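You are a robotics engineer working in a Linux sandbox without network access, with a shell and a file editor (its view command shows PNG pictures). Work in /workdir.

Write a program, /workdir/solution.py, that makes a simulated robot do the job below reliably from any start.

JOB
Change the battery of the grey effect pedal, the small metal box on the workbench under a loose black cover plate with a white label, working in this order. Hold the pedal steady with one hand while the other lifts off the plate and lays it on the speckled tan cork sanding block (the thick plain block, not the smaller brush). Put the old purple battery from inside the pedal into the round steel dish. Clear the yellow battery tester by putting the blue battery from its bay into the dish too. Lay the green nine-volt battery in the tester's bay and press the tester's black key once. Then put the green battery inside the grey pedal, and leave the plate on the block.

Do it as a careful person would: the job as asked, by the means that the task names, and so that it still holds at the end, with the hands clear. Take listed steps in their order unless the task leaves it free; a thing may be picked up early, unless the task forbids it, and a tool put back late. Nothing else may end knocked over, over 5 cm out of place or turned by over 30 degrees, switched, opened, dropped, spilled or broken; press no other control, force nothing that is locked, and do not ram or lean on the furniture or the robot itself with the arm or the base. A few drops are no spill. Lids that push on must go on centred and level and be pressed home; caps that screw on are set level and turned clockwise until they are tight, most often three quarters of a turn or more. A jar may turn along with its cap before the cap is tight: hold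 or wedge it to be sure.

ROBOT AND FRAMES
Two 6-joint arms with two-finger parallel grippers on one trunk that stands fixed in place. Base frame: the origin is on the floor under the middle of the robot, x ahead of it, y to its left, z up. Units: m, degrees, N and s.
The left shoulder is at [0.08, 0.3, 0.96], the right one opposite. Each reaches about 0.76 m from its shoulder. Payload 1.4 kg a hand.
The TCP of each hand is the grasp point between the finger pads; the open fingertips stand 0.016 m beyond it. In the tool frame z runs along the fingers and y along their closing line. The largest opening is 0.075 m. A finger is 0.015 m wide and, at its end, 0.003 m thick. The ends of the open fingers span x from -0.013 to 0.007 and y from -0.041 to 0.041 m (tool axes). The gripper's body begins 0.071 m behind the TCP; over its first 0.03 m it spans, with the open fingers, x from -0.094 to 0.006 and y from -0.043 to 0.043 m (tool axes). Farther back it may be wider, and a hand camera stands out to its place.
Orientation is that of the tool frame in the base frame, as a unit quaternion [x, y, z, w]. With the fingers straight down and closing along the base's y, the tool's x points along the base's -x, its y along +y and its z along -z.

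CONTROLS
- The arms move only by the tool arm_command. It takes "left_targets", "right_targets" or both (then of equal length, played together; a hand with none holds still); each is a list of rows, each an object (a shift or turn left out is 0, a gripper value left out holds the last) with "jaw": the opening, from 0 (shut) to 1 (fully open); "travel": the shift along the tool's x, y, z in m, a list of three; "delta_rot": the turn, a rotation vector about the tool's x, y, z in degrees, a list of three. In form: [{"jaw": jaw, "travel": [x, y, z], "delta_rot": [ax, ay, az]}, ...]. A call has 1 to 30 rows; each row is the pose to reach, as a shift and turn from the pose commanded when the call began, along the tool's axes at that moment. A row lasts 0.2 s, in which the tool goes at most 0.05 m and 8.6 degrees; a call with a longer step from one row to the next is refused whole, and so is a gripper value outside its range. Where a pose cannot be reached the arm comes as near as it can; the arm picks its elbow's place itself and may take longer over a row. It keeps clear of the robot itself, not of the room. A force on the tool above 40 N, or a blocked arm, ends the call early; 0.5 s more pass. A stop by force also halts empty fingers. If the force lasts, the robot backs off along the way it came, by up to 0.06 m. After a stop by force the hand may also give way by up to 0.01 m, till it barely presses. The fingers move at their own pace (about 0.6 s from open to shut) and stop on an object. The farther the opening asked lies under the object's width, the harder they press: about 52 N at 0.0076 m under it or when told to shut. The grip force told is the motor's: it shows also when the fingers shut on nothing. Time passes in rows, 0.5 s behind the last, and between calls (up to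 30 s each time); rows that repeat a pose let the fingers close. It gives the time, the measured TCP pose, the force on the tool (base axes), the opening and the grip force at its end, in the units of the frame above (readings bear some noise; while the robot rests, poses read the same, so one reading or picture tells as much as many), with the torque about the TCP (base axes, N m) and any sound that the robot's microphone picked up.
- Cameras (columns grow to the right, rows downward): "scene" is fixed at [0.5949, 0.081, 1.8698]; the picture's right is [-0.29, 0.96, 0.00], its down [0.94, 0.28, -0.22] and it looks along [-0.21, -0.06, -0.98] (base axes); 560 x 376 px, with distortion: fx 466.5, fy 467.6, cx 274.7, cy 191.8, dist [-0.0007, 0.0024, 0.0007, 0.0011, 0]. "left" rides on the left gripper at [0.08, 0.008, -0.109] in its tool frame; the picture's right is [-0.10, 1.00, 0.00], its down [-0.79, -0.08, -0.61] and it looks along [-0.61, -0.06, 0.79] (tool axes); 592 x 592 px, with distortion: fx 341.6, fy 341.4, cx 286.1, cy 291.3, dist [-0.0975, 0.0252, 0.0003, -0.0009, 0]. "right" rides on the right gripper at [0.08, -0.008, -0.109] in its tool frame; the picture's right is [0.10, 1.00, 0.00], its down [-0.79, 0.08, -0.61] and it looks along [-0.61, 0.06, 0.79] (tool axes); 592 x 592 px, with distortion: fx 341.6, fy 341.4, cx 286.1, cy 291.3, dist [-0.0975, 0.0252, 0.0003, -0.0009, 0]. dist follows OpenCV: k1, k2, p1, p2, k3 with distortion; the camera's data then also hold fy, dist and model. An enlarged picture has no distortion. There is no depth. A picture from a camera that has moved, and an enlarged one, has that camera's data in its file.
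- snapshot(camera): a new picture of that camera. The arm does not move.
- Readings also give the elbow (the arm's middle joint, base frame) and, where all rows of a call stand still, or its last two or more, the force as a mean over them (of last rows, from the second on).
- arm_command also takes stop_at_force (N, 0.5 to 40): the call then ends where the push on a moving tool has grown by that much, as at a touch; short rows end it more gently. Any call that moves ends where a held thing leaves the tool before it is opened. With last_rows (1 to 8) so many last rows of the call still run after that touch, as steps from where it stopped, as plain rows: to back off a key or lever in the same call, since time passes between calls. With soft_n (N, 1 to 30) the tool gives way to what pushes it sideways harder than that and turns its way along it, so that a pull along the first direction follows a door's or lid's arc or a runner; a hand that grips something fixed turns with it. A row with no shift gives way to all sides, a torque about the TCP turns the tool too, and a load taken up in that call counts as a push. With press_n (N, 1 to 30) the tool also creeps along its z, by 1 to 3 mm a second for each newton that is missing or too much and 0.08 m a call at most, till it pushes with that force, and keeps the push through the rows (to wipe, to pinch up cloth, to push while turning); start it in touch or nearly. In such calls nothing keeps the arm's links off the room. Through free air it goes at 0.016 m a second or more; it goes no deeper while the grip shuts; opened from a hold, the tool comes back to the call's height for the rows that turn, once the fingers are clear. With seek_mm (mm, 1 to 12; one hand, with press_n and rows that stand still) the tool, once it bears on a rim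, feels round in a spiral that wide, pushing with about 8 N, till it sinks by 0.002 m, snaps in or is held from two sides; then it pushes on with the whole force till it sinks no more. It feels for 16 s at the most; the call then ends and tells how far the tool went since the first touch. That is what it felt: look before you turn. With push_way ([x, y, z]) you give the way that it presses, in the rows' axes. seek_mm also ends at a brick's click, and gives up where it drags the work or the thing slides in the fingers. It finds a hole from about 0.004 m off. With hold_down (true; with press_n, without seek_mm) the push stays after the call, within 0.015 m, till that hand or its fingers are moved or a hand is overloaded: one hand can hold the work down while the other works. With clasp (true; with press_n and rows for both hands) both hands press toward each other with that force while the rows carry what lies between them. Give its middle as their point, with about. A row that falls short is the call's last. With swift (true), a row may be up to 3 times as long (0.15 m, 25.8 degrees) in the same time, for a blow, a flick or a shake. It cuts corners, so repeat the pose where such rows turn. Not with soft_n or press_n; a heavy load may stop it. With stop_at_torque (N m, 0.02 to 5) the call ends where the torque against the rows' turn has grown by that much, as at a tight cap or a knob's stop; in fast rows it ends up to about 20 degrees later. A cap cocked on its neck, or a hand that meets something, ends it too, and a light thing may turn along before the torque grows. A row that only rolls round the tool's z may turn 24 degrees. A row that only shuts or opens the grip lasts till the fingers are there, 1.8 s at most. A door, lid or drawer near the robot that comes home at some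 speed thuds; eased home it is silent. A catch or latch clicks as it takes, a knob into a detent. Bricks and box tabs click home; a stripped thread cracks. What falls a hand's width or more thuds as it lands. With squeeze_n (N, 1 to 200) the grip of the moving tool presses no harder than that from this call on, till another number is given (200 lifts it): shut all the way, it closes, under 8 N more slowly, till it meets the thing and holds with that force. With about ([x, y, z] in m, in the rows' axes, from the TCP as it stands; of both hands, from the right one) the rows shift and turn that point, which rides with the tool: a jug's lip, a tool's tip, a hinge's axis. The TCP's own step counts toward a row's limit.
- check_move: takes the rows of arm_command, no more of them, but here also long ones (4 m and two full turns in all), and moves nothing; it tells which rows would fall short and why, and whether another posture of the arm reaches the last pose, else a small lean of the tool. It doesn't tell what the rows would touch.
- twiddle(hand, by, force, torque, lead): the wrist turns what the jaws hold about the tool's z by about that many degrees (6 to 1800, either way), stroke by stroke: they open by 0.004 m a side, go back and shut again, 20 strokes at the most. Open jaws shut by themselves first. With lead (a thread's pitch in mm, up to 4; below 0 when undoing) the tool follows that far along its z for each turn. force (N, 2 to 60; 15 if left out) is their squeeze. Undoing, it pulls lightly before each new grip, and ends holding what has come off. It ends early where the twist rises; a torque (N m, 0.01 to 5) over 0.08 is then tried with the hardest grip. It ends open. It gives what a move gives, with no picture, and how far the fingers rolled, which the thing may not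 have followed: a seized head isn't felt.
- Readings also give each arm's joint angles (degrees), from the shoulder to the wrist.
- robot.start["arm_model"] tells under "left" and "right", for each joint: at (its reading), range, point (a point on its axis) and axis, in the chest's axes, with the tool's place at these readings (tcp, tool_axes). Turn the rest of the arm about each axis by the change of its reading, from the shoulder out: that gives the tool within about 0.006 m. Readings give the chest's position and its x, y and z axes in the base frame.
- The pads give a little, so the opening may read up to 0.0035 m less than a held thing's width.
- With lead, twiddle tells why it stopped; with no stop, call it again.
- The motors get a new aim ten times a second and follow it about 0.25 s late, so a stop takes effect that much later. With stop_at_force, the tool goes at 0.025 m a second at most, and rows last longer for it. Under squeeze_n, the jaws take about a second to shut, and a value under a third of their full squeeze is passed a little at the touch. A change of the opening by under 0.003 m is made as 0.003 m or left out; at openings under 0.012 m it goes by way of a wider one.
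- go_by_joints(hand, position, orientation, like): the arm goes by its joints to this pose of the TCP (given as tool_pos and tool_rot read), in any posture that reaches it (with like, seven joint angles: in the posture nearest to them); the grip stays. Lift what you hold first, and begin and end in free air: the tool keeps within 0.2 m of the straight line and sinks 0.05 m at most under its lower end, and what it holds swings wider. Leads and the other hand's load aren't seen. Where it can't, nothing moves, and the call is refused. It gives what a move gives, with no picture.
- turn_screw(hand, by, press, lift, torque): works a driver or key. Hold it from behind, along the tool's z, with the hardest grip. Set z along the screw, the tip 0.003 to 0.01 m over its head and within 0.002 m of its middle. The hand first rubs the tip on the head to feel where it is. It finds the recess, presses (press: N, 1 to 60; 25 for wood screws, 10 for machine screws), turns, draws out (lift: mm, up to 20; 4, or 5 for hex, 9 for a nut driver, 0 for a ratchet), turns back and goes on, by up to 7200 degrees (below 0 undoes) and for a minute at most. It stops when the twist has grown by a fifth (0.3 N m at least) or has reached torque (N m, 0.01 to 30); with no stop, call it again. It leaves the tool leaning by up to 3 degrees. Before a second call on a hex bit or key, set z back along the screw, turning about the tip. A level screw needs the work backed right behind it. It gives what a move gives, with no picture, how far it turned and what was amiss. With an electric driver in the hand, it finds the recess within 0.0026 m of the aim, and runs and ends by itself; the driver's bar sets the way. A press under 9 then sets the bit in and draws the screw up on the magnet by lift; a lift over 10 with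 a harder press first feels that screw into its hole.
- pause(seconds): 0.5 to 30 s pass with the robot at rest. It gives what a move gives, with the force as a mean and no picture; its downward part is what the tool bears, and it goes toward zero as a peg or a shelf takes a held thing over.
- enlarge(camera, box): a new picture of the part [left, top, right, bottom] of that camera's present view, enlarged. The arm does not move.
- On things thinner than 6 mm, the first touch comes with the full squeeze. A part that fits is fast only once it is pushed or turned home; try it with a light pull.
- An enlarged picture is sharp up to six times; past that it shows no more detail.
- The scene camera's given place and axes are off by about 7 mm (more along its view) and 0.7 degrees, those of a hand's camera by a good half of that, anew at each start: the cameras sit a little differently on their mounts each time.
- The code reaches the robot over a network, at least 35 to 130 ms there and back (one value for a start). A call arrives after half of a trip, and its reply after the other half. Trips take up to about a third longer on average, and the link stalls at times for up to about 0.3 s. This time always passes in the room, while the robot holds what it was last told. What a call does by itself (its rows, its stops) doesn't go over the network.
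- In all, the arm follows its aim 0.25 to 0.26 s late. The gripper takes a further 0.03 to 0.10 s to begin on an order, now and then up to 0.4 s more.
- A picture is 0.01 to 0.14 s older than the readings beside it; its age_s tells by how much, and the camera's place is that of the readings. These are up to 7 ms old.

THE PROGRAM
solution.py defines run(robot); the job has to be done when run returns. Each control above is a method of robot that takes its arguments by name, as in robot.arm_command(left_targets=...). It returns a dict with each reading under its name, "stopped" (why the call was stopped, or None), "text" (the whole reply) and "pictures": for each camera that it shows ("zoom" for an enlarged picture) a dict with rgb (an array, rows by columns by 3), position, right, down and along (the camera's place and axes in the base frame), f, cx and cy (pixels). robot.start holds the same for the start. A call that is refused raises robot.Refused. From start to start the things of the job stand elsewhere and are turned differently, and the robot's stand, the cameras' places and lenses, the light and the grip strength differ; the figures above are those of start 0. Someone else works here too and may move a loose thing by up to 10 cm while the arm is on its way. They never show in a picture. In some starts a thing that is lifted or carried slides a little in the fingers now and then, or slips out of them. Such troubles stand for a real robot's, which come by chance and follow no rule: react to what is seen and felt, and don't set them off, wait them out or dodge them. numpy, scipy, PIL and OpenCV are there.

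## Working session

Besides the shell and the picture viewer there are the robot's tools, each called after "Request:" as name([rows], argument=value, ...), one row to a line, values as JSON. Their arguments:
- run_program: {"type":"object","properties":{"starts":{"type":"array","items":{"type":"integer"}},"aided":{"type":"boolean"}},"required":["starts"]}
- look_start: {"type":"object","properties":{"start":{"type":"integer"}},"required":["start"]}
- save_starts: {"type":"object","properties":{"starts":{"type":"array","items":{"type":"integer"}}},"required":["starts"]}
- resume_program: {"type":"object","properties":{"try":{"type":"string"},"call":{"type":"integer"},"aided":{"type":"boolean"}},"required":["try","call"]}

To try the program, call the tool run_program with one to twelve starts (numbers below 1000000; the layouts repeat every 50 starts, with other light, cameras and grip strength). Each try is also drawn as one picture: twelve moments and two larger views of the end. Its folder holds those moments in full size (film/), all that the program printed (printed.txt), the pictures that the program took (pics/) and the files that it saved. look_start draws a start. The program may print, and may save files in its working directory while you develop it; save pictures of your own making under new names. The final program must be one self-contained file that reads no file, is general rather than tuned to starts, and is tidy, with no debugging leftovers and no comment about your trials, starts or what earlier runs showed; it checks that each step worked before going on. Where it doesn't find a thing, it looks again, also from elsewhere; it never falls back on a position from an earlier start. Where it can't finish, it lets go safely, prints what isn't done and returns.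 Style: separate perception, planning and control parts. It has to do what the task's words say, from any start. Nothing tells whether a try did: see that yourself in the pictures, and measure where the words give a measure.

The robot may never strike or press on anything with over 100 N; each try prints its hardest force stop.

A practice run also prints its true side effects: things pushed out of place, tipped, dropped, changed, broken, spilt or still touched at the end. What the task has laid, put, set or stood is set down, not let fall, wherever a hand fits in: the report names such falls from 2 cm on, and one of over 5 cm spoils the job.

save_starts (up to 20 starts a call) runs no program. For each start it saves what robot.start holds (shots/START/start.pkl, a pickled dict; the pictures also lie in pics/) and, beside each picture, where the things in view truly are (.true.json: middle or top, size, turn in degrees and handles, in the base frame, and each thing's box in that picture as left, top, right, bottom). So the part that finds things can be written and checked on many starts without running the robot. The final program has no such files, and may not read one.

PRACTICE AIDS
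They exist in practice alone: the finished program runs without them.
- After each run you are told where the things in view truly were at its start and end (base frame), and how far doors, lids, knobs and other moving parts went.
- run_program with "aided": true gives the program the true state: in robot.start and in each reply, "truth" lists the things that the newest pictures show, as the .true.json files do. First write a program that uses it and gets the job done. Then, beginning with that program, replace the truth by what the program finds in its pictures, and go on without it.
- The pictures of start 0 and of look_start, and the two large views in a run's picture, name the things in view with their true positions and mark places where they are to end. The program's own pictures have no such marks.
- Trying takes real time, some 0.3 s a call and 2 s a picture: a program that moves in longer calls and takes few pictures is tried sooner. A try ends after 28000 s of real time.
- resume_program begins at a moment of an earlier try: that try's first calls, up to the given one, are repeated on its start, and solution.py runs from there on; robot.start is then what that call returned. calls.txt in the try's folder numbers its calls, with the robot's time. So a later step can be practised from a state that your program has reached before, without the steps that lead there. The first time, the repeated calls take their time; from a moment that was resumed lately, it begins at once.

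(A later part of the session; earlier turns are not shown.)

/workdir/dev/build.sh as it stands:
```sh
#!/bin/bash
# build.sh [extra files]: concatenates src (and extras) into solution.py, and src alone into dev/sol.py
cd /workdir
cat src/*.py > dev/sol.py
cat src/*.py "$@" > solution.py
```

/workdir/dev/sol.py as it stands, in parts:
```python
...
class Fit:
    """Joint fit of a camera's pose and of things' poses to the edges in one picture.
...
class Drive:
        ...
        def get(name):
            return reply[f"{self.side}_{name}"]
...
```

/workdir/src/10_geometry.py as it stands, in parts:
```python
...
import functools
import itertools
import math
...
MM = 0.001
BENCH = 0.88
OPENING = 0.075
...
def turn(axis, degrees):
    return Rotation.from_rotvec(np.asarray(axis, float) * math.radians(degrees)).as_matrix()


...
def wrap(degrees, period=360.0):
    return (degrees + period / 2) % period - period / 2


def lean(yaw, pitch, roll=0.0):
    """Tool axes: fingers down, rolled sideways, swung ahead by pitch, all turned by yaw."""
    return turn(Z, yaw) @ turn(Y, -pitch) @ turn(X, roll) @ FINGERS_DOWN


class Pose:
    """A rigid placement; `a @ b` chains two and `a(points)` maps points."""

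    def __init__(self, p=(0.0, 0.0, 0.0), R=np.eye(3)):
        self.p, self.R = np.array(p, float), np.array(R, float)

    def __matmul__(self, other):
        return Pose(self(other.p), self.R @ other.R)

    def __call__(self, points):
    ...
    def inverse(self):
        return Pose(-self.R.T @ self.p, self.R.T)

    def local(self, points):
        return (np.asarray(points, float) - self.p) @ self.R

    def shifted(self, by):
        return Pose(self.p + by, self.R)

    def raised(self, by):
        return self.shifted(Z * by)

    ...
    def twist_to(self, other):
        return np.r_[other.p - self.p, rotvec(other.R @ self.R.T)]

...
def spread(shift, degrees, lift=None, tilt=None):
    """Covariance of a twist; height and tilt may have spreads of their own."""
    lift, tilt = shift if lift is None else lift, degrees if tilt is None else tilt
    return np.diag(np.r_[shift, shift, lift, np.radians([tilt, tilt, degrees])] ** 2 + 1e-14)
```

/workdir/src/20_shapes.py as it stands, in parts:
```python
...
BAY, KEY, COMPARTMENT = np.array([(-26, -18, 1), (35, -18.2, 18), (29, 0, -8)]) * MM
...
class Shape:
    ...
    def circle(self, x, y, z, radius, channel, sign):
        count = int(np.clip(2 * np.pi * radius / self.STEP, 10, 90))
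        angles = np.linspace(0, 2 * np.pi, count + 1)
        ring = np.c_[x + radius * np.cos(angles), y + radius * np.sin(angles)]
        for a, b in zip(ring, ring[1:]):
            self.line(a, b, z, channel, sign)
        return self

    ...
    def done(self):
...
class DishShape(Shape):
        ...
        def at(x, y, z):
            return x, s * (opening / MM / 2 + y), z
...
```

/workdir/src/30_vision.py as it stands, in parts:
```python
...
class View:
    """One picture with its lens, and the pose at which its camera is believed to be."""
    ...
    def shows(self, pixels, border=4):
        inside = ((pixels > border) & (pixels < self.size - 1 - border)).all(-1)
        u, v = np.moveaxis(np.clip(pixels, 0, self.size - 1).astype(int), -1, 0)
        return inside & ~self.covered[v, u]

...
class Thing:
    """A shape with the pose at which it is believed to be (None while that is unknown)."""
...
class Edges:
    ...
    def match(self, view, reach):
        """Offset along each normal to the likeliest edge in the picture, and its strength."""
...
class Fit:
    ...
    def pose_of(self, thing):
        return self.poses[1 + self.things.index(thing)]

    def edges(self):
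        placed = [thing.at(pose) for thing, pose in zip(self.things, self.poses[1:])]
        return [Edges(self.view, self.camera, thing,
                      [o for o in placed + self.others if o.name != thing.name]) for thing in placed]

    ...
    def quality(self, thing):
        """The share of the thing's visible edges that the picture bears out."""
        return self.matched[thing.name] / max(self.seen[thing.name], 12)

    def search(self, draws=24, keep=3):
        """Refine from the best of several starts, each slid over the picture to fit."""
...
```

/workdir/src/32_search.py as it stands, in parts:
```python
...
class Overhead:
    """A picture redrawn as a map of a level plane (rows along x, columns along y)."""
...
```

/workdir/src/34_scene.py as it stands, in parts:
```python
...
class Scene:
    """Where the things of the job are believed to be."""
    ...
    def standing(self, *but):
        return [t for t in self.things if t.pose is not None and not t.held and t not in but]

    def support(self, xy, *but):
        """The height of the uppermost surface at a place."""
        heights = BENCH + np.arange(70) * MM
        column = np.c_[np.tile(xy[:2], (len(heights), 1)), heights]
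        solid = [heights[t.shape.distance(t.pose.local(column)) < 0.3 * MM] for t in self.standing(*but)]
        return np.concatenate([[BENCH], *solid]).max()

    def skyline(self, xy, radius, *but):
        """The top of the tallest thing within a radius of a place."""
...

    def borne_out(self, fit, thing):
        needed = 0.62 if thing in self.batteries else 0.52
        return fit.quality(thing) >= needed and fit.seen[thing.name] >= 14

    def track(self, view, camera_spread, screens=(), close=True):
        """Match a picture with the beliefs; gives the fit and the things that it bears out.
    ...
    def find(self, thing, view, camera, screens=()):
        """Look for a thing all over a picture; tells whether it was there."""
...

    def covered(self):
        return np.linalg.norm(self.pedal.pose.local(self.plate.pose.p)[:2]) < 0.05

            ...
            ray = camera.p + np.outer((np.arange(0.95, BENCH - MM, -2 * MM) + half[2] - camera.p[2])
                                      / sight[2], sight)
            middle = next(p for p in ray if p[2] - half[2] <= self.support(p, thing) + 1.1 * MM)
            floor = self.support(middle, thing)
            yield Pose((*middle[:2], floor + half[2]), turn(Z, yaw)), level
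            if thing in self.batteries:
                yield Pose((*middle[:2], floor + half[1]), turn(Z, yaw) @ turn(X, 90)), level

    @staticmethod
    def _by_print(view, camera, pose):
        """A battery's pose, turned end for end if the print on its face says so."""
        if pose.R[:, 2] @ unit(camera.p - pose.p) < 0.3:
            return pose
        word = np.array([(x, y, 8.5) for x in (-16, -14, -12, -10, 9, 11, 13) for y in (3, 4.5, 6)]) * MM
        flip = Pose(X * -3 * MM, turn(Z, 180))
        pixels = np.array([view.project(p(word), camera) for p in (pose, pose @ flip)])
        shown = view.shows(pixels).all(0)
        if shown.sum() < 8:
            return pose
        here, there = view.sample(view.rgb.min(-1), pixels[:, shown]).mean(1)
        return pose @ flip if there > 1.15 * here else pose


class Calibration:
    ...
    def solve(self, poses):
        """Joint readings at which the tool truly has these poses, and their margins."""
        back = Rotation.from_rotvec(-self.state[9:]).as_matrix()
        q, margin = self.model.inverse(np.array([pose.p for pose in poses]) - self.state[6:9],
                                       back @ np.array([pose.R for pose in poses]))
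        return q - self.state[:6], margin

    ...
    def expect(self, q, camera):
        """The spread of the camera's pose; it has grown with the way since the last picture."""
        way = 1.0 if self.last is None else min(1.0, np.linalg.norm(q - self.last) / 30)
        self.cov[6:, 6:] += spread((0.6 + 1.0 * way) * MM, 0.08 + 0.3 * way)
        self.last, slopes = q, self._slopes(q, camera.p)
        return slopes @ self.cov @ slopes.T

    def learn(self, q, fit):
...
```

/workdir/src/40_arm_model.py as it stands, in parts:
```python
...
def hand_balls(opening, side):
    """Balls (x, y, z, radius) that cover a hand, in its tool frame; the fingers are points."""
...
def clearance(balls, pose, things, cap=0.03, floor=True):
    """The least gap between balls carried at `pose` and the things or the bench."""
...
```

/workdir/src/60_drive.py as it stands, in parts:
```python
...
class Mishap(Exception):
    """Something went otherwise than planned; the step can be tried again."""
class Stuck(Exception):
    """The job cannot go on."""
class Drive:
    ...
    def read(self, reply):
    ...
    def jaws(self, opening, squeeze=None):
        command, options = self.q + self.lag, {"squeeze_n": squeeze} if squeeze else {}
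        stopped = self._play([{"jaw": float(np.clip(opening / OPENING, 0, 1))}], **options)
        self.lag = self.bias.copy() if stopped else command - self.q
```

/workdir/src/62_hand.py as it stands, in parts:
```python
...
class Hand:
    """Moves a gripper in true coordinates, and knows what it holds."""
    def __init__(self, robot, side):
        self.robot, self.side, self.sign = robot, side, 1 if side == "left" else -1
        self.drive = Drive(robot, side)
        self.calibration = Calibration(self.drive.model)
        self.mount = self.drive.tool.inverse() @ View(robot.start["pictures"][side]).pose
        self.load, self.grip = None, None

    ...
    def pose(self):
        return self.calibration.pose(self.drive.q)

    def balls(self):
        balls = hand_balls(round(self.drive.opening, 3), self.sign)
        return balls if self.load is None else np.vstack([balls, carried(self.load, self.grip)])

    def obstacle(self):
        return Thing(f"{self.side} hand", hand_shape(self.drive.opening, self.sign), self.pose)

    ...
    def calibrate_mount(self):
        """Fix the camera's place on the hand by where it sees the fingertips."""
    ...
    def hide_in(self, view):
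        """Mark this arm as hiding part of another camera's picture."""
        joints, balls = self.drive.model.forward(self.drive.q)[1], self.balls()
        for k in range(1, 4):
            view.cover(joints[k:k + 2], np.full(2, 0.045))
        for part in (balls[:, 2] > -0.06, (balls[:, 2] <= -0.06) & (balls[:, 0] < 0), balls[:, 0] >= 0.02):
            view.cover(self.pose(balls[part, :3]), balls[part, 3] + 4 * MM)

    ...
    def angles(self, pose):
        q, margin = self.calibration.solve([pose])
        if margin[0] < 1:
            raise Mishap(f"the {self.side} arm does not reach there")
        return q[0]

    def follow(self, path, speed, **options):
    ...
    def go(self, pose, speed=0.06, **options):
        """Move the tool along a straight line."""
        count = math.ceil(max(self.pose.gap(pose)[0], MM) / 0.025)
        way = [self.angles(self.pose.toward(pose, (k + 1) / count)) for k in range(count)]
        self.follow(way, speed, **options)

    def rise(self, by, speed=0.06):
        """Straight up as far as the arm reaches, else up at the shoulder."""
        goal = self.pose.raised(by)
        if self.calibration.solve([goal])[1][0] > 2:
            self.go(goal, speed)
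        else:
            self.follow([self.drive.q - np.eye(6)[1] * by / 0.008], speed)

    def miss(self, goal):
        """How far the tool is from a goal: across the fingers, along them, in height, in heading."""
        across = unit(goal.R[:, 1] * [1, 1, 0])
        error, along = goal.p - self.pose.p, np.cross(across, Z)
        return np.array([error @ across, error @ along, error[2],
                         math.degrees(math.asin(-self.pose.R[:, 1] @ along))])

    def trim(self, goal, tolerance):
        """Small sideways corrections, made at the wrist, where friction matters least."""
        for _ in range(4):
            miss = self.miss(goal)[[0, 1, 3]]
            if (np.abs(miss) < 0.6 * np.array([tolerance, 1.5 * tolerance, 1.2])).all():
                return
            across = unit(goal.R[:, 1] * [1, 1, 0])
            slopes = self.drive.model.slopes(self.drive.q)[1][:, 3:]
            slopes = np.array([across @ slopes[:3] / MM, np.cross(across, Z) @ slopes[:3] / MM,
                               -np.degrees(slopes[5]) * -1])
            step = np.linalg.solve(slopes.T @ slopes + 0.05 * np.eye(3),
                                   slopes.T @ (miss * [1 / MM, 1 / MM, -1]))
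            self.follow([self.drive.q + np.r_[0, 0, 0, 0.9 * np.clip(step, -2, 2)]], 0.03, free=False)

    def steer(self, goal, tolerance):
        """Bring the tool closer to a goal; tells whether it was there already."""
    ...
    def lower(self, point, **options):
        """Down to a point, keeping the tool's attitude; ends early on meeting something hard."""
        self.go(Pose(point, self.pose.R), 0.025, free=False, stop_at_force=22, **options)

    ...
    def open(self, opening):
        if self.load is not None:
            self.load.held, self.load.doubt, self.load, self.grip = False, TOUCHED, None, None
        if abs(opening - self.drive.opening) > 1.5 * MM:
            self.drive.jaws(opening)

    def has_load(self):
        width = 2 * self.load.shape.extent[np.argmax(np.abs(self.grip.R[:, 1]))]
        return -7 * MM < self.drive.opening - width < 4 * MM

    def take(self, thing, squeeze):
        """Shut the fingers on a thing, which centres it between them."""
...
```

```bash
cd /workdir; python3 - <<'E'
s=open('src/10_geometry.py').read()
s=s.replace('''    """A rigid placement; `a @ b` chains two and `a(points)` maps points."""''','''    """A rigid placement, or an array of them; `a @ b` chains two and `a(points)` maps points."""''')
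s=s.replace('''    def __matmul__(self, other):
        return Pose(self(other.p), self.R @ other.R)
''','''    @staticmethod
    def stack(poses):
        return Pose(np.reshape([pose.p for pose in poses], (-1, 3)),
                    np.reshape([pose.R for pose in poses], (-1, 3, 3)))

    def __getitem__(self, index):
        return Pose(self.p[index], self.R[index])

    def __matmul__(self, other):
        return Pose(self.p + (self.R @ other.p[..., None])[..., 0], self.R @ other.R)
''')
open('src/10_geometry.py','w').write(s)
s=open('src/34_scene.py').read()
s=s.replace('''        q, margin = self.model.inverse(np.array([pose.p for pose in poses]) - self.state[6:9],
                                       back @ np.array([pose.R for pose in poses]))
        return q - self.state[:6], margin''','''        q, margin = self.model.inverse(poses.p.reshape(-1, 3) - self.state[6:9],
                                       back @ poses.R.reshape(-1, 3, 3))
        shape = poses.p.shape[:-1]
        return (q - self.state[:6]).reshape(*shape, 6), margin.reshape(shape)''')
s=s.replace('''    def covered(self):''','''    def bare_places(self, view, camera):
        """Places on the bare bench, each with its distance from anything else in the picture."""
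        chart = Overhead(view, camera, BENCH)
        bare = (chart.look("wood") > 0.5) | (chart.look("valid") < 0.5)
        bare = cv2.medianBlur(np.uint8(bare), 5)
        room = cv2.distanceTransform(bare, cv2.DIST_L2, 5) * chart.CELL * (chart.look("valid") > 0.5)
        return [(chart.CORNER + chart.CELL * np.array([i, j]), room[i, j])
                for i in range(40, 200, 8) for j in range(110, 370, 8) if room[i, j] > 0.028]

    def covered(self):''')
open('src/34_scene.py','w').write(s)
E
cat > src/42_grasps.py <<'E'
# ======================================================================================
# Planning: grasps, places and routes
# ======================================================================================

SAFE_HEIGHT = BENCH + 0.062
TIP = np.array([0.75, 0.0, 16.0]) * MM
Move = collections.namedtuple("Move", "cost hand anchor tool opening")
Move.__doc__ = "A tool pose in the frame of the thing `anchor`, and the opening to go with it."


@functools.lru_cache(None)
def fingertips(pitch, depth, level):
    """The tool pose whose fingers reach `depth` below z = 0, centred on x = 0 at z = -level."""
    R = lean(0, pitch)
    outline = np.array([(6.5, 0, -40), (6.5, 0, 16), (-5, 0, 16), (-49, 0, -32)]) * MM @ R.T
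    height = -depth - outline[:, 2].min()
    above = outline[:, 2] + height + level
    crossings = [np.interp(0, sorted(above[k:k + 2]), outline[k:k + 2, 0][np.argsort(above[k:k + 2])])
                 for k in range(3) if above[k] * above[k + 1] < 0]
    return Pose((-np.mean(crossings), 0, height), R)


def upright(thing):
    """A turn that renames the thing's axes so that z points up, and its half sizes then."""
    up = int(np.argmax(np.abs(thing.pose.R[2])))
    order = [(up + 1) % 3, (up + 2) % 3, up]
    R = np.eye(3)[:, order] * ([1, 1, 1] if thing.pose.R[2, up] > 0 else [1, -1, -1])
    return Pose(R=R), thing.shape.extent[order]


def grasps(thing, few=False):
    """Ways to take a box from above: their costs, and the tool's poses in the box's frame."""
    axes, half = upright(thing)
    thin, costs, grips = half[2] < 3 * MM, [], []
    depths = {9: 0, 2.5: 3} if thin else {7: 0.3} if few else {11: 0, 8: 0.15, 6: 0.5, 4.5: 1.0}
    for quarter in range(4):
        length, width = half[quarter % 2], 2 * half[1 - quarter % 2]
        if width > OPENING - 2 * MM:
            continue
        frame = axes @ Pose(R=turn(Z, 90 * quarter))
        shifts = np.arange(-52, 53, 2) if thin else (0, -7, 7) if length > 0.02 and not few else (0,)
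        for pitch, (depth, cost), shift in itertools.product(range(-30, 55, 5), depths.items(), shifts):
            tool = fingertips(pitch, depth * MM, min(half[2], depth * MM / 2))
            costs.append(cost + (pitch / 50) ** 2 + (0.012 if thin else 0.04) * abs(shift))
            grips.append(frame @ tool.shifted((shift * MM, 0, half[2])))
    return np.array(costs), Pose.stack(grips)


def width_at(thing, grip):
    return 2 * thing.shape.extent[np.argmax(np.abs(grip.R[:, 1]))]


def openings(thing, grip, spares):
    return {min(OPENING, round(width_at(thing, grip) + spare * MM, 3)) for spare in spares}


def lowest(balls, pose):
    return (pose(balls[:, :3])[:, 2] - balls[:, 3]).min()


class Planner:
    """Chooses tool poses that an arm reaches with room around the hand."""

    RELAY = 2.5

    def __init__(self, scene):
        self.scene = scene

    def headroom(self, pose, balls, *but):
        """How far to raise a pose for its balls to be over everything near it."""
        return max(0.0, self.scene.skyline(pose.p, 0.04, *but) + 6 * MM - lowest(balls, pose))

    def lift(self, thing, pose):
        return max(0.02, self.headroom(pose, thing.shape.balls, thing))

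    @staticmethod
    def strain(hand, tools, lift):
        """The cost of nearing the arm's limits at each pose or on the way up from it."""
        margin = np.minimum(*(hand.calibration.solve(tools.raised(z))[1] for z in (0, lift)))
        return np.where(margin > 4, np.maximum(22 - margin, 0) ** 2 / 220, np.inf)

    def ranked(self, hand, anchor, costs, tools, lift, obstacles, widths, limit=np.inf):
        """Moves in the order of their cost, which grows as the gaps beside the hand narrow.

        `tools` are in the anchor's frame; `widths(tool)` gives the openings to choose from.
        """
        placed = anchor.pose @ tools
        costs, ready = costs + self.strain(hand, placed, lift), []
        for k in np.argsort(costs)[:400]:
            while ready and ready[0][0] <= costs[k]:
                yield heapq.heappop(ready)[2]
            if costs[k] >= limit:
                break
            options = [(np.inf, 0)]
            for opening in widths(tools[k]):
                balls = hand_balls(opening, hand.sign)
                gap = clearance(balls, placed[k].raised(3 * MM), obstacles, 7 * MM) / MM
                if gap > 0.7 and clearance(balls, placed[k], obstacles, MM) > -0.2 * MM:
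                    options.append((costs[k] + (7 - gap) ** 2 / 12, opening))
            cost, opening = min(options)
            if cost < limit:
                heapq.heappush(ready, (cost, k, Move(cost, hand, anchor, tools[k], opening)))
        for _, _, move in sorted(ready):
            yield move

    def picks(self, hand, thing, costs, grips, screens=(), limit=np.inf):
        obstacles = [t for t in self.scene.standing() if t.name != thing.name] + [thing, *screens]
        return self.ranked(hand, thing, costs, grips, self.lift(thing, thing.pose), obstacles,
                           lambda grip: openings(thing, grip, (5, 8, 14)), limit)

    def place(self, hand, thing, grip, goal, screens=(), limit=np.inf):
        """The best way to set down a thing held at `grip` (the tool's pose in its frame)."""
        costs, spots = goal.spots(thing)
        if not len(costs):
            return None
        lift = self.lift(thing, goal.anchor.pose @ spots[0])
        return next(self.ranked(hand, goal.anchor, costs, spots @ grip, lift,
                                self.scene.standing(thing) + list(screens),
                                lambda _: openings(thing, grip, (4, 10)), limit), None)

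    def transfer(self, hands, thing, goal, screens=()):
        """The best pick that also lets the hand set the thing down at the goal, or None."""
        choice, limit, options = None, np.inf, grasps(thing)
        for hand in hands:
            for pick in self.picks(hand, thing, *options, screens):
                if pick.cost >= limit:
                    break
                place = self.place(hand, thing, pick.tool, goal, screens, limit - pick.cost)
                if place:
                    limit = pick.cost + place.cost
                    choice = pick._replace(cost=limit)
        return choice

    def relay(self, hands, thing, goal, places, limit):
        """A stop on the bench that gets the thing to the goal in two carries, or None."""
        costs, grips = grasps(thing, few=True)
        legs = np.full((2, len(hands), len(costs)), np.inf)
        for (h, hand), k in itertools.product(enumerate(hands), range(len(costs))):
            first = next(self.picks(hand, thing, costs[k:k + 1], grips[k:k + 1]), None)
            second = self.place(hand, thing, grips[k], goal, limit=6)
            legs[:, h, k] = first.cost if first else np.inf, costs[k] + second.cost if second else np.inf
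        stops = [(self.RELAY + 4 * max(0, 1 - room / 0.06), OnBench(self.scene, xy, yaw))
                 for xy, room in places for yaw in range(0, 360, 30)]
        if not stops:
            return None
        rests = Pose.stack([stop.anchor.pose @ stop.resting(thing) for _, stop in stops])
        strains = np.array([self.strain(hand, rests[:, None] @ grips, 0.03) for hand in hands])
        bounds = [cost for cost, _ in stops] + (legs[:, :, None] + strains).min((1, 3)).sum(0)
        choice = None
        for k in np.argsort(bounds)[:250]:
            if bounds[k] >= limit:
                break
            cost, stop = stops[k]
            cost += stop.crowding(thing, stop.resting(thing), 0.012)
            for leg in legs:
                moves = [next(self.picks(hand, thing.at(rests[k]), leg[h], grips, limit=limit - cost), None)
                         for h, hand in enumerate(hands) if cost < limit]
                cost += min([move.cost for move in moves if move], default=np.inf)
            if cost < limit:
                limit, choice = cost, stop
        return choice

    def hold(self, hand):
        """A pinch on a corner of the pedal's wall that the plate leaves free."""
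        costs, tools = [], []
        for sx, sy, skew, pitch, way in itertools.product(
                (1, -1), (1, -1), (-15, -8, 0, 8, 15), range(10, 55, 5), (90, -90)):
            corner = Pose(np.array([56.2 * sx, 32.2 * sy, 24]) * MM,
                          turn(Z, math.degrees(math.atan2(sy, sx)) + way + skew))
            costs.append((skew / 15) ** 2 + (pitch / 50) ** 2)
            tools.append(corner @ fingertips(pitch, 9 * MM, 0.0))
        return next(self.ranked(hand, self.scene.pedal, np.array(costs), Pose.stack(tools), 0.02,
                                self.scene.standing(), lambda _: (0.022, 0.026)), None)

    def press(self, hand):
        """The shut fingertips on the middle of the tester's key."""
        tester = self.scene.tester
        yaws, pitches = np.mgrid[-60:61:15, 5:50:5].reshape(2, -1)
        tools = Pose.stack([Pose(KEY, turn(Z, yaw - tester.pose.yaw)) @ fingertips(pitch, 0.0, -MM)
                            for yaw, pitch in zip(yaws, pitches)])
        return next(self.ranked(hand, tester, (pitches / 30) ** 2 + (yaws / 150) ** 2, tools, 0.02,
                                self.scene.standing(tester), lambda _: (0.0,)), None)

    @staticmethod
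    def viewpoint(hand, point, distance):
        """Joint angles from which the hand's camera has a good look at a point, or None."""
        bearing = math.degrees(math.atan2(*(point - hand.drive.model.points[0])[1::-1]))
        for pitch in range(0, 45, 4):
            R = lean(0.6 * bearing, pitch)
            tool = Pose(point - R @ [0.028, 0, distance], R)
            q, margin = hand.calibration.solve(
                tool.raised(max(0, SAFE_HEIGHT + 0.015 - lowest(hand.balls(), tool))))
            if margin > 10:
                return q
        return None

    @staticmethod
    def route(hand, goal, screens):
        """Joint waypoints to a place above `goal`, raised at the shoulder till the way is clear."""
        balls = hand.balls()

        def risen(q, height):
            while lowest(balls, hand.calibration.pose(q)) < height and q[1] > -60:
                q = q - np.eye(6)[1] * 0.4
            return q
        for height in SAFE_HEIGHT + np.arange(16) * 0.008:
            a, b = risen(hand.drive.q, height), risen(goal, height)
            poses = [hand.calibration.pose(a + (b - a) * share) for share in np.linspace(0, 1, 15)]
            if all(lowest(balls, pose) > SAFE_HEIGHT - 2 * MM
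                   and clearance(balls, pose, screens) > 4 * MM for pose in poses[1:-1]):
                break
        return [a, b, risen(goal, SAFE_HEIGHT)]


E
sed -i 's/^import itertools/import heapq\nimport itertools/' src/10_geometry.py
cat > src/41_goals.py <<'E'
# ======================================================================================
# Planning: where things are to go
# ======================================================================================

class Goal:
    """Where a thing may be set down, in the frame of an anchor, and whether it is there.

    It may be let go tilted (degrees) or a little high (mm), at a cost.
    """

    tilts, drops, tolerance = (-16, -8, 8, 16), (0, 3, 6), 1.0 * MM

    def __init__(self, scene, anchor):
        self.scene, self.anchor, self._spots = scene, anchor, None

    def forget(self):
        self._spots = None

    def spots(self, thing):
        """Costs and poses of the thing at the moment of letting go."""
        if self._spots is None:
            costs, spots = [], []
            leans = [(0, np.eye(3))] + [(tilt, turn(axis, tilt)) for tilt in self.tilts
                                        for axis in upright(thing)[0].R.T[:2]]
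            for (cost, rest), (tilt, R), drop in itertools.product(self.rests(thing), leans, self.drops):
                spot = rest @ Pose(R=R)
                costs.append(cost + (tilt / 12) ** 2 + drop / 6)
                spots.append(spot.raised(lowest(thing.shape.balls, rest) - lowest(thing.shape.balls, spot)
                                         + drop * MM))
            self._spots = np.array(costs), Pose.stack(spots)
        return self._spots

    @staticmethod
    def lying(thing, x, y, floor, yaw):
        """The thing with the same face up as now, and its length turned by `yaw`."""
        axes, half = upright(thing)
        length = axes.R[np.argmax(np.abs(axes.R[:, :2]) @ half[:2]), :2]
        yaw -= math.degrees(math.atan2(length[1], length[0]))
        return Pose((x, y, floor + half[2]), turn(Z, yaw)) @ axes.inverse()

    def crowding(self, thing, rest, room):
        """A cost that grows as the thing comes within `room` of others."""
        gap = clearance(thing.shape.balls, self.anchor.pose @ rest,
                        self.scene.standing(thing, self.anchor), room, floor=False)
        return 2 * (1 - gap / room) ** 2 if gap > 2 * MM else np.inf

    def offset(self, thing):
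        return self.anchor.pose.local(thing.pose.p)


class OnBlock(Goal):
    tilts, drops, tolerance = (-5, 5), (0,), 2.0 * MM

    def rests(self, thing):
        for yaw, x, y in itertools.product(range(0, 360, 30), (0, -10, 10), (0, -3, 3)):
            rest = self.lying(thing, x * MM, y * MM, self.anchor.shape.extent[2], yaw)
            cost = (yaw % 180 > 0) * 2.5 + abs(x) / 12 + abs(y) / 8 + self.crowding(thing, rest, 0.01)
            if cost < np.inf:
                yield cost, rest

    def met(self, thing):
        return (np.abs(self.offset(thing) - Z * 0.0165) < [0.03, 0.018, 0.006]).all()


class InDish(Goal):
    drops, tolerance = (0,), 3 * MM

    def rests(self, thing):
        places = [(0, 0)] + [30 * MM * turn(Z, angle)[:2, 0] for angle in range(0, 360, 45)]
        for (x, y), yaw in itertools.product(places, range(0, 360, 30)):
            rest = self.lying(thing, x, y, DishShape.BOTTOM * MM, yaw)
            far = np.linalg.norm(rest(thing.shape.balls[:, :3])[:, :2], axis=1).max()
            cost = (max(0, 1 - (DishShape.FLOOR * MM - far) / 0.015) + 0.7 * (x == y == 0)
                    + self.crowding(thing, rest, 0.015))
            if cost < np.inf:
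                yield cost, rest

    def met(self, thing):
        offset = self.offset(thing)
        return np.linalg.norm(offset[:2]) < DishShape.FLOOR * MM - 0.008 and offset[2] < 0.012


class InBay(Goal):
    tilts = (-7, 7)

    def rests(self, thing):
        """Best with the terminals toward the tester's contacts."""
        return [(0.0, self.lying(thing, *BAY, 0)), (9.0, self.lying(thing, *BAY, 180))]

    def met(self, thing):
        return (np.abs(self.offset(thing) - BAY - Z * 0.0085) < [0.007, 0.007, 0.003]).all()


class InPedal(Goal):
    def rests(self, thing):
        return [(0.0, self.lying(thing, *COMPARTMENT, yaw)) for yaw in (90, -90)]

    def met(self, thing):
        return (np.abs(self.offset(thing) - Z * 0.002) < [0.05, 0.026, 0.008]).all()


class OnBench(Goal):
    """A bare place at which to change the grip or the hand."""

    tilts, drops, tolerance = (-8, 8), (0,), 3 * MM

    def __init__(self, scene, xy, yaw):
        super().__init__(scene, Thing("bench", None, Pose((*xy, BENCH))))
        self.yaw = yaw

    def resting(self, thing):
        return self.lying(thing, 0, 0, 0, self.yaw)

    def rests(self, thing):
        return [(0.0, self.resting(thing))]


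E
rm src/44_goals.py
python3 - <<'E'
s=open('/workdir/src/62_hand.py').read()
s=s.replace('''        return balls if self.load is None else np.vstack([balls, carried(self.load, self.grip)])''','''        if self.load is None:
            return balls
        load = self.load.shape.balls
        return np.vstack([balls, np.c_[self.grip.local(load[:, :3]), load[:, 3]]])''')
s=s.replace('''        q, margin = self.calibration.solve([pose])
        if margin[0] < 1:''','''        q, margin = self.calibration.solve(pose)
        if margin < 0.5:''').replace("return q[0]","return q").replace("solve([goal])[1][0] > 2","solve(goal)[1] > 2")
s=s.replace("-np.degrees(slopes[5]) * -1]","np.degrees(slopes[5])]").replace("(miss * [1 / MM, 1 / MM, -1])","(miss * [1 / MM, 1 / MM, 1])")
s=s.replace('''        width = 2 * self.load.shape.extent[np.argmax(np.abs(self.grip.R[:, 1]))]
        return -7 * MM < self.drive.opening - width < 4 * MM''','''        return -7 * MM < self.drive.opening - width_at(self.load, self.grip) < 4 * MM''')
s=s.replace("math.degrees(math.asin(-self.pose.R[:, 1] @ along))","math.degrees(math.asin(self.pose.R[:, 1] @ along))")
open('/workdir/src/62_hand.py','w').write(s)
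E
cat > src/70_job.py <<'E'
# ======================================================================================
# Control: the job
# ======================================================================================

class Misplaced(Mishap):
    """A thing is not where the plan had it."""


class Job:
    def __init__(self, robot):
        self.robot, self.scene = robot, Scene()
        self.planner = Planner(self.scene)
        self.left, self.right = self.hands = Hand(robot, "left"), Hand(robot, "right")
        self.holder, self.places = None, []

    def free_hands(self):
        return [hand for hand in self.hands if hand is not self.holder]

    def screens(self, hand):
        return [other.obstacle() for other in self.hands if other is not hand]

    # Looking

    def look(self, hand, *wanted):
        """One picture from a hand: it places the hand, its load and the things in view.

        Gives the things that it shows; those `wanted` are sought all over it if need be.
        """
        view, screens = hand.view(), self.screens(hand)
        if hand.load is not None:
            self.check_grip(hand, view)
            screens.append(hand.load)
        camera_spread = hand.calibration.expect(hand.drive.q, view.pose)
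        fit, seen = self.scene.track(view, camera_spread, screens)
        camera = fit.camera if fit else view.pose
        if [t for t in wanted if t not in seen and self.scene.find(t, view, camera, screens)]:
            fit, seen = self.scene.track(view, camera_spread, screens)
        if fit:
            hand.calibration.learn(hand.drive.q, fit)
        if hand.load is not None:
            hand.load.pose = hand.pose @ hand.grip.inverse()
        return seen

    def check_grip(self, hand, view):
        """Measure how the load sits in the fingers: it may slide and swing between them."""
        load, slopes = hand.load, np.kron(np.eye(2), hand.pose.R)
        load.pose = hand.pose @ hand.grip.inverse()
        slopes[:3, 3:] = np.cross(hand.pose.R.T, load.pose.p - hand.pose(TIP)).T
        slide = np.diag(np.r_[3 * MM, 0.8 * MM, 3 * MM, np.radians([1.5, 8, 1.5])] ** 2)
        fit = Fit(view, spread(0, 0), [(load, slopes @ slide @ slopes.T)],
                  self.scene.standing()).search(draws=10, keep=2)
        if fit.quality(load) > 0.5:
            load.pose = fit.pose_of(load)
            hand.grip = load.pose.inverse() @ hand.pose

    def survey(self, *wanted):
        """A picture from the fixed camera; gives the things that it shows."""
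        view = View(self.robot.snapshot(camera="scene")["pictures"]["scene"])
        for hand in self.hands:
            hand.hide_in(view)
        fit, seen = self.scene.track(view, spread(3 * MM, 0.2), close=False)
        camera = fit.camera if fit else view.pose
        self.overview = view, camera
        return seen + [t for t in wanted if t not in seen and self.scene.find(t, view, camera)]

    def sweep(self, thing):
        """Pass the hands' cameras over the bench until one of them shows the thing."""
        for x, y in ((0.42, 0.12), (0.42, -0.12), (0.54, 0.2), (0.54, -0.2), (0.36, 0.3), (0.36, -0.3),
                     (0.52, 0.02), (0.52, -0.02), (0.33, 0.02)):
            if self.look_at(np.array([x, y, BENCH]), thing, 0.16):
                return True
        return False

    def look_at(self, point, thing, distance, hand=None):
        """Take a look at a point with the given hand or the nearer one; tells if the thing is seen."""
        for viewer in sorted(self.free_hands(), key=lambda h: (h is not hand, -h.sign * point[1])):
            q = self.planner.viewpoint(viewer, point, distance)
            if q is not None:
                self.travel(viewer, q)
                return thing in self.look(viewer, thing)
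        return False

    def locate(self, thing):
        """Find a thing that is not where it was believed to be."""
        self.park(*self.free_hands())
        if thing not in self.survey(thing) and not self.sweep(thing):
            raise Stuck(f"the {thing.name} is nowhere to be seen")

    def inspect(self, thing, hand=None):
        """Measure a thing from close by."""
        for attempt, distance in enumerate((0.105, 0.135, 0.08)):
            if thing.pose is None or attempt:
                self.locate(thing)
            if self.look_at(thing.pose.p, thing, distance, hand):
                return
        raise Stuck(f"the {thing.name} cannot be made out from close by")

    # Moving

    def travel(self, hand, q):
        """Over everything to a place above `q`, once the other hand is out of the way."""
        self.park(*(other for other in self.free_hands() if other is not hand))
        self._travel(hand, q)

    def _travel(self, hand, q):
        hand.follow(self.planner.route(hand, q, self.screens(hand)), 0.15 if hand.load is None else 0.11)

    def park(self, *hands):
        for hand in hands:
            rest = Pose((0.27, 0.34 * hand.sign, 1.06), lean(0, 15))
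            if hand.pose.gap(rest)[0] > 0.04:
                self._travel(hand, hand.angles(rest))

    def approach(self, move, aim, tolerance, last_gap, trusted=False):
        """Line the hand up over aim(), which is asked anew after each look.

        It looks from on high, from just over the things nearby, and from `last_gap` over the aim.
        """
        hand, planned = move.hand, aim()
        wanted = [move.anchor] * (move.anchor in self.scene.things)
        entry = max(last_gap, self.planner.headroom(planned, hand.balls()[hand.tip_balls()]))
        self.travel(hand, hand.angles(planned.raised(entry)))

        def check(strict):
            seen = self.look(hand, *wanted * strict)
            shift, angle = aim().gap(planned)
            if shift > 0.015 or angle > 10 or (strict and not trusted and wanted and wanted[0] not in seen):
                raise Misplaced(f"the {move.anchor.name} is not where it was")
        check(True)
        hand.follow([hand.angles(aim().raised(entry))], 0.06)
        for gap in (entry, last_gap) if entry > last_gap + 8 * MM else (entry,):
            if gap < entry:
                hand.lower(aim().raised(gap).p)
            for _ in range(6):
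                check(False)
                if hand.steer(aim().raised(gap), tolerance):
                    break

    # Handling things

    def pick(self, move, trusted):
        hand, thing = move.hand, move.anchor

        def aim():
            return thing.pose @ move.tool
        hand.open(move.opening)
        depth = self.scene.skyline(thing.pose.p, MM, *self.scene.standing(thing)) - lowest(
            hand.balls()[hand.tip_balls()], aim())
        spare = (move.opening - width_at(thing, move.tool)) / 2
        self.approach(move, aim, float(np.clip(spare / 3, 0.6 * MM, 1.2 * MM)), depth + 5 * MM, trusted)
        hand.lower(aim().p)
        lift = self.planner.lift(thing, thing.pose)
        hand.take(thing, 40)
        hand.rise(lift)

    def put(self, hand, goal):
        thing, balls = hand.load, hand.load.shape.balls
        self.look(hand)
        for attempt in range(4):
            goal.forget()
            move = self.planner.place(hand, thing, hand.grip, goal, self.screens(hand))
            if move is None:
                raise Mishap(f"no way to set the {thing.name} down at the {goal.anchor.name}")
            spot = move.tool @ hand.grip.inverse()

            def aim(R=None):
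                """The planned tool pose, shifted for how the load now sits in the fingers."""
                tool, wanted = goal.anchor.pose @ move.tool, goal.anchor.pose @ spot
                tool = Pose(tool.p, tool.R if R is None else R)
                actual = tool @ hand.grip.inverse()
                return tool.shifted([*(wanted.p - actual.p)[:2], lowest(balls, wanted) - lowest(balls, actual)])
            try:
                self.approach(move, aim, goal.tolerance, self.planner.lift(thing, goal.anchor.pose @ spot), attempt > 1)
                break
            except Misplaced:
                self.inspect(goal.anchor, hand)
        else:
            raise Mishap(f"the {goal.anchor.name} does not stay in its place")
        hand.lower(aim(hand.pose.R).p - Z * 1.5 * MM)
        hand.open(move.opening)
        thing.pose = self.scene.settled(thing)
        hand.rise(self.planner.headroom(hand.pose, hand.balls()[hand.tip_balls()]))

    def plan(self, thing, goal):
        """The next carry: its pick, and its goal, which may be a stop on the way."""
        goal.forget()
        hands = self.free_hands()
        screens = [self.holder.obstacle()] if self.holder else []
        pick = self.planner.transfer(hands, thing, goal, screens)
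        if thing in self.scene.batteries and (pick is None or pick.cost > 6):
            self.park(*hands)
            self.survey()
            stop = self.planner.relay(hands, thing, goal, self.scene.bare_places(*self.overview),
                                      np.inf if pick is None else pick.cost)
            first = stop and self.planner.transfer(hands, thing, stop)
            if first:
                return first, stop
        if pick is None:
            raise Stuck(f"no hand can take the {thing.name} to the {goal.anchor.name}")
        return pick, goal

    def move(self, thing, goal, hand=None):
        """Get a thing to its goal, and see that it is there."""
        self.inspect(goal.anchor)
        doubts = 0
        for _ in range(8):
            try:
                self.inspect(thing, hand)
                if goal.met(thing):
                    return
                pick, stop = self.plan(thing, goal)
                self.pick(pick, doubts > 1)
                self.put(pick.hand, stop)
                hand = pick.hand
            except Mishap as mishap:
                print(f"{mishap}; trying again")
                doubts += isinstance(mishap, Misplaced)
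                self.recover()
        raise Stuck(f"the {thing.name} does not get to the {goal.anchor.name}")

    def recover(self):
        for hand in self.free_hands():
            hand.rise(self.planner.headroom(hand.pose, hand.balls()[hand.tip_balls()]) + 5 * MM)

    def hold_pedal(self):
        hand, pedal = self.right, self.scene.pedal
        self.inspect(pedal, hand)
        move = self.planner.hold(hand)
        if move is None:
            raise Stuck("the pedal cannot be held")
        hand.open(move.opening)
        self.approach(move, lambda: pedal.pose @ move.tool, 1.0 * MM, 15 * MM)
        hand.lower((pedal.pose @ move.tool).p)
        hand.drive.jaws(0.0, 12)
        self.holder, self.hold_opening = hand, move.opening
        for thing in (pedal, self.scene.plate):
            thing.doubt = TOUCHED

    def release_pedal(self):
        hand, self.holder = self.holder, None
        hand.open(self.hold_opening)
        hand.rise(0.02)
        self.scene.pedal.doubt = TOUCHED

    def press_key(self):
        hand, tester = self.right, self.scene.tester
        move = self.planner.press(hand)
        hand.open(0.0)
        self.approach(move, lambda: tester.pose @ move.tool, 1.2 * MM, 8 * MM)
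        hand.lower((tester.pose @ move.tool).p - Z * 6 * MM)
        self.look(hand)
        hand.rise(0.02)

    def prepare(self):
        for hand in self.hands:
            if hand.pose.p[2] < 1.0:
                hand.go(Pose((0.28, 0.3 * hand.sign, 1.0), lean(0, 4)), 0.12)
        self.park(*self.hands)
        self.survey(*self.scene.things)
        for hand in self.hands:
            for x, y in ((0.44, 0.1), (0.48, 0.24), (0.42, 0.34)):
                self.travel(hand, self.planner.viewpoint(hand, np.array([x, y * hand.sign, BENCH]), 0.16))
                if hand.calibrate_mount():
                    break
            self.look(hand)

    def run(self):
        scene = self.scene
        self.prepare()
        self.inspect(scene.block)
        self.hold_pedal()
        self.move(scene.plate, OnBlock(scene, scene.block))
        self.release_pedal()
        self.move(scene.purple, InDish(scene, scene.dish))
        self.move(scene.blue, InDish(scene, scene.dish))
        self.move(scene.green, InBay(scene, scene.tester))
        self.press_key()
        self.move(scene.green, InPedal(scene, scene.pedal))
        self.park(*self.hands)


E
python3 - <<'E'
s=open('/workdir/src/62_hand.py').read()
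s=s.replace('''    def obstacle(self):''','''    def tip_balls(self):
        return self.balls()[:, 3] == 0

    def obstacle(self):''')
open('/workdir/src/62_hand.py','w').write(s)
s=open('/workdir/src/34_scene.py').read()
s=s.replace('''    def borne_out(''','''    def settled(self, thing):
        """The pose in which a thing that was let go just over a surface comes to lie."""
        axes, half = upright(thing)
        frame = thing.pose @ axes
        return Pose((*frame.p[:2], self.support(frame.p, thing) + half[2]), turn(Z, frame.yaw)) @ axes.inverse()

    def borne_out(''')
open('/workdir/src/34_scene.py','w').write(s)
E
cat > dev/dbg.py <<'E'
# ---- debugging harness (not part of the final program)
import pickle, time, traceback, builtins
np.set_printoptions(suppress=True,precision=1,linewidth=200)
_out=open('trace.txt','w')
def note(*a): builtins.print(*a,file=_out,flush=True)
_NAMES={'grey effect pedal':'pedal','pedal base plate':'plate','battery tester':'tester','sanding block':'block','steel parts dish':'dish','old nine-volt battery':'purple battery','blue nine-volt battery':'blue battery','green nine-volt battery':'green battery'}
class Spy:
    def __init__(s,robot): s.r=robot; s.start=robot.start; s.Refused=robot.Refused; s.n=0; s.truth={}; s.pic=None; s.views=[]
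    def __getattr__(s,n):
        def f(**k):
            r=getattr(s.r,n)(**k); s.n+=1
            for t in r.get('truth',[]) or []:
                if t['name'] in _NAMES: s.truth[_NAMES[t['name']]]=t
            if r.get('pictures'): s.pic=list(r['pictures'].values())[0]; s.picn=s.n
            if n=='arm_command':
                h='left' if 'left_targets' in k else 'right'; rows=k[h+'_targets']
                extra=[f'{kk}={str(v)[:90]}' for kk,v in r.items() if v and not kk.startswith(('left_','right_','chest','text','pictures','clock','truth'))]
                note(f"   #{s.n} t={r['clock']:.0f} {h} rows={len(rows)}",f"jaw={rows[0]['jaw']*75:.1f}" if 'jaw' in rows[0] else '',np.array(r[h+'_tool_pos'])*1e3,'w=%.1f g=%.0f F='%(r[h+'_gripper_width']*1e3,r[h+'_gripper_force']),np.array(r[h+'_contact_force']),*extra)
            return r
        return f
def _ypr(T):
    y=T.R[:,1]; yaw=math.degrees(math.atan2(-y[0],y[1])); f=turn(Z,yaw)[:,0]; z=T.R[:,2]
    return f'yaw {yaw:.0f} pitch {math.degrees(math.atan2(z@f,-z[2])):.0f} roll {math.degrees(math.asin(y[2])):.0f}'
def _mv(m):
    if m is None: return 'None'
    T=m.anchor.pose@m.tool
    return f'{m.hand.side} {m.anchor.name} cost {m.cost:.2f} at {T.p*1e3} {_ypr(T)} open {m.opening*1e3:.0f}'
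def _wrap(cls,name,before=None,after=None):
    f=getattr(cls,name)
    def g(self,*a,**k):
        if before: before(self,*a,**k)
        t=time.process_time(); r=f(self,*a,**k)
        if after: after(self,r,time.process_time()-t,*a,**k)
        return r
    setattr(cls,name,g)
_fits=[]
for _n in('search','refine'): _wrap(Fit,_n,after=lambda f,r,t,*a,**k:_fits.append(f) if not _fits or _fits[-1] is not f else None)
def _draw(job,tag):
    if not _fits: return
    im=np.uint8(255*(_fits[-1].view.rgb[:,:,::-1]/255)**0.8); im[_fits[-1].view.covered]//=2; im=cv2.resize(im,None,fx=1.5,fy=1.5,interpolation=cv2.INTER_CUBIC); done=set()
    for f in _fits[::-1]:
        for t,e in zip(f.things,f.edges()):
            if t.name in done or not len(e): continue
            done.add(t.name); o,s=e.match(f.view,2)
            for p,oo,ss in zip(e.pixels,o,s):
                q=(p+.5)*1.5-.5; cv2.circle(im,(int(q[0]*16),int(q[1]*16)),16,(0,255,0) if ss>.5 and abs(oo)<1.5 else (0,0,255),-1,cv2.LINE_AA,4)
    cv2.imwrite(f'v{job.robot.picn:03d}_{tag}.jpg',im,[1,88])
def _things(job,seen):
    Q={}
    for f in _fits:
        for t in f.things:
            if t.name in f.matched: Q[t.name]=(f.quality(t),f.seen[t.name])
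    o=[]
    for t in job.scene.things:
        if t.name in Q:
            tr=job.robot.truth.get(t.name); e=''
            if tr and t.pose is not None: e=f" e{(t.pose.p-tr['centre'])*1e3}{wrap(t.pose.yaw-tr['yaw'],360 if 'batt' in t.name else 180):.0f}" if t.name!='dish' else f" e{(t.pose.p-tr['centre'])*1e3}"
            o.append(f"{t.name[:3]}{'' if t in seen else '*' if t.held else '?'} {Q[t.name][0]:.2f}/{Q[t.name][1]}{e}")
    return ' | '.join(o)
def _prelook(job,hand,*w): _fits.clear(); hand.before=hand.pose; job.state=pickle.dumps([(t.name,t.pose and (t.pose.p,t.pose.R),t.doubt,t.held) for t in job.scene.things])
def _look(job,seen,t,hand,*w):
    note(f'  look #{job.robot.picn} {hand.side} {t:.1f}s corr',hand.before.twist_to(hand.pose)*np.r_[[1e3]*3,[57.3]*3],_things(job,seen)); _draw(job,hand.side)
    if hand.load is not None: G=hand.grip.inverse(); note('     grip',G.p*1e3,_ypr(hand.pose),'load tilt',np.degrees(np.arcsin(hand.load.pose.R[2,:2])))
_wrap(Job,'look',_prelook,_look)
_wrap(Job,'survey',lambda j,*w:_fits.clear(),lambda j,seen,t,*w:(note(f'  survey #{j.robot.picn} {t:.1f}s',_things(j,seen)),_draw(j,'scene')))
_wrap(Hand,'calibrate_mount',lambda h:_fits.clear(),lambda h,r,t:note('  mount',h.side,r,h.mount.p*1e3,_fits[-1].quality(_fits[-1].things[0])))
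_wrap(Hand,'steer',lambda h,g,tol:note('  steer miss',h.miss(g)*[1e3,1e3,1e3,1],'angle %.1f'%h.pose.gap(g)[1]))
_wrap(Hand,'lower',None,lambda h,r,t,p,**k:note('  lowered; left over',(p-h.pose.p)*1e3))
_wrap(Job,'approach',lambda j,m,*a,**k:note(' approach',_mv(m)))
_wrap(Job,'plan',None,lambda j,r,t,*a:note(f' plan {t:.1f}s',_mv(r[0]),'->',r[1].anchor.name,r[1].anchor.pose.p*1e3))
for _n in('move','inspect','locate','sweep'): _wrap(Job,_n,lambda j,t,*a,_n=_n,**k:note(_n.upper(),t.name))
def print(*a): builtins.print(*a); note('PRINT',*a)
def run(robot):
    t=time.time()
    try: Job(Spy(robot)).run()
    except Exception: note(traceback.format_exc()); builtins.print(traceback.format_exc()[-500:])
    builtins.print('real time %.0f'%(time.time()-t))
E
dev/build.sh dev/dbg.py; python3 -c "import sys; sys.path.insert(0,'dev'); import sol"
```

```text
(no output)
```

Request:
run_program(starts=[0], aided=true)

```text
start 0: the program ran to its end; ended at 389 s after 227 calls; force stops 0; side effects: none; picture: runs/010_start0/film.png
truly, at the start (base frame, m): grey effect pedal middle [0.52, 0.03, 0.904], turned 0.0 degrees; pedal base plate middle [0.495, 0.036, 0.929], turned 0.0 degrees; sanding block middle [0.441, 0.136, 0.895], turned -158.0 degrees; old nine-volt battery middle [0.548, 0.029, 0.904], turned -90.0 degrees; steel parts dish middle [0.6, 0.2, 0.901], turned -90.0 degrees; blue nine-volt battery middle [0.552, -0.125, 0.902], turned -90.0 degrees; green nine-volt battery middle [0.449, -0.07, 0.888], turned 104.0 degrees; tester bay top [0.552, -0.123, 0.894], turned -90.0 degrees; battery test key middle [0.552, -0.185, 0.909], slid to -0.0 (shut 0.0, open 0.002); battery tester middle [0.57, -0.15, 0.893], turned -90.0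 degrees; grey pedal jack middle [0.496, -0.009, 0.902], turned to 0.0 degrees (shut 0.0, open 8.0); top bench drawer middle [0.585, -0.57, 0.76], slid to 0.0 (shut 0.0, open 0.36); pot holding block middle [0.725, 0.355, 0.895], turned -90.0 degrees; volume pot middle [0.725, 0.37, 0.903], turned -90.0 degrees; desoldering wick middle [0.741, 0.214, 0.884], turned -20.0 degrees; red plectrum middle [0.714, 0.145, 0.881], turned -60.0 degrees
truly, at the end (base frame, m): grey effect pedal middle [0.518, 0.027, 0.904], turned 3.0 degrees; pedal base plate middle [0.44, 0.135, 0.911], turned 22.0 degrees; old nine-volt battery middle [0.547, 0.027, 0.904], turned -87.0 degrees; steel parts dish middle [0.6, 0.2, 0.901], turned -90.0 degrees; blue nine-volt battery middle [0.61, 0.228, 0.902], turned -1.0 degrees; green nine-volt battery middle [0.55, 0.033, 0.921], turned -87.0 degrees; tester bay top [0.552, -0.125, 0.894], turned -89.0 degrees; battery test key middle [0.552, -0.186, 0.909], slid to -0.0 (shut 0.0, open 0.002); battery tester middle [0.57, -0.151, 0.893], turned -89.0 degrees; grey pedal jack middle [0.496, -0.013, 0.902], turned to 0.0 degrees (shut 0.0, open 8.0)
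truly, parts that move: battery test key slides from 0 (shut) to 2 (open) mm: -0 at the start, -0 to 2 on the way, -0 at the end; grey pedal jack turns from 0 (shut) to 8 (open) degrees: 0 at the start, 0 to 0 on the way, 0 at the end; top bench drawer slides from 0 (shut) to 360 (open) mm: 0 at the start, 0 to 0 on the way, 0 at the end
the green battery is not where it was; trying again
the green battery is not where it was; trying again
e(); r=f(self,*a,**k)
                             ~^^^^^^^^^^^^^
  File "solution.py", line 1759, in move
    pick, stop = self.plan(thing, goal)
                 ~~~~~~~~~^^^^^^^^^^^^^
  File "solution.py", line 1861, in g
    t=time.process_time(); r=f(self,*a,**k)
                             ~^^^^^^^^^^^^^
  File "solution.py", line 1747, in plan
    raise Stuck(f"no hand can take the {thing.name} to the {goal.anchor.name}")
<run_path>.Stuck: no hand can take the green battery to the pedal

real time 356
```

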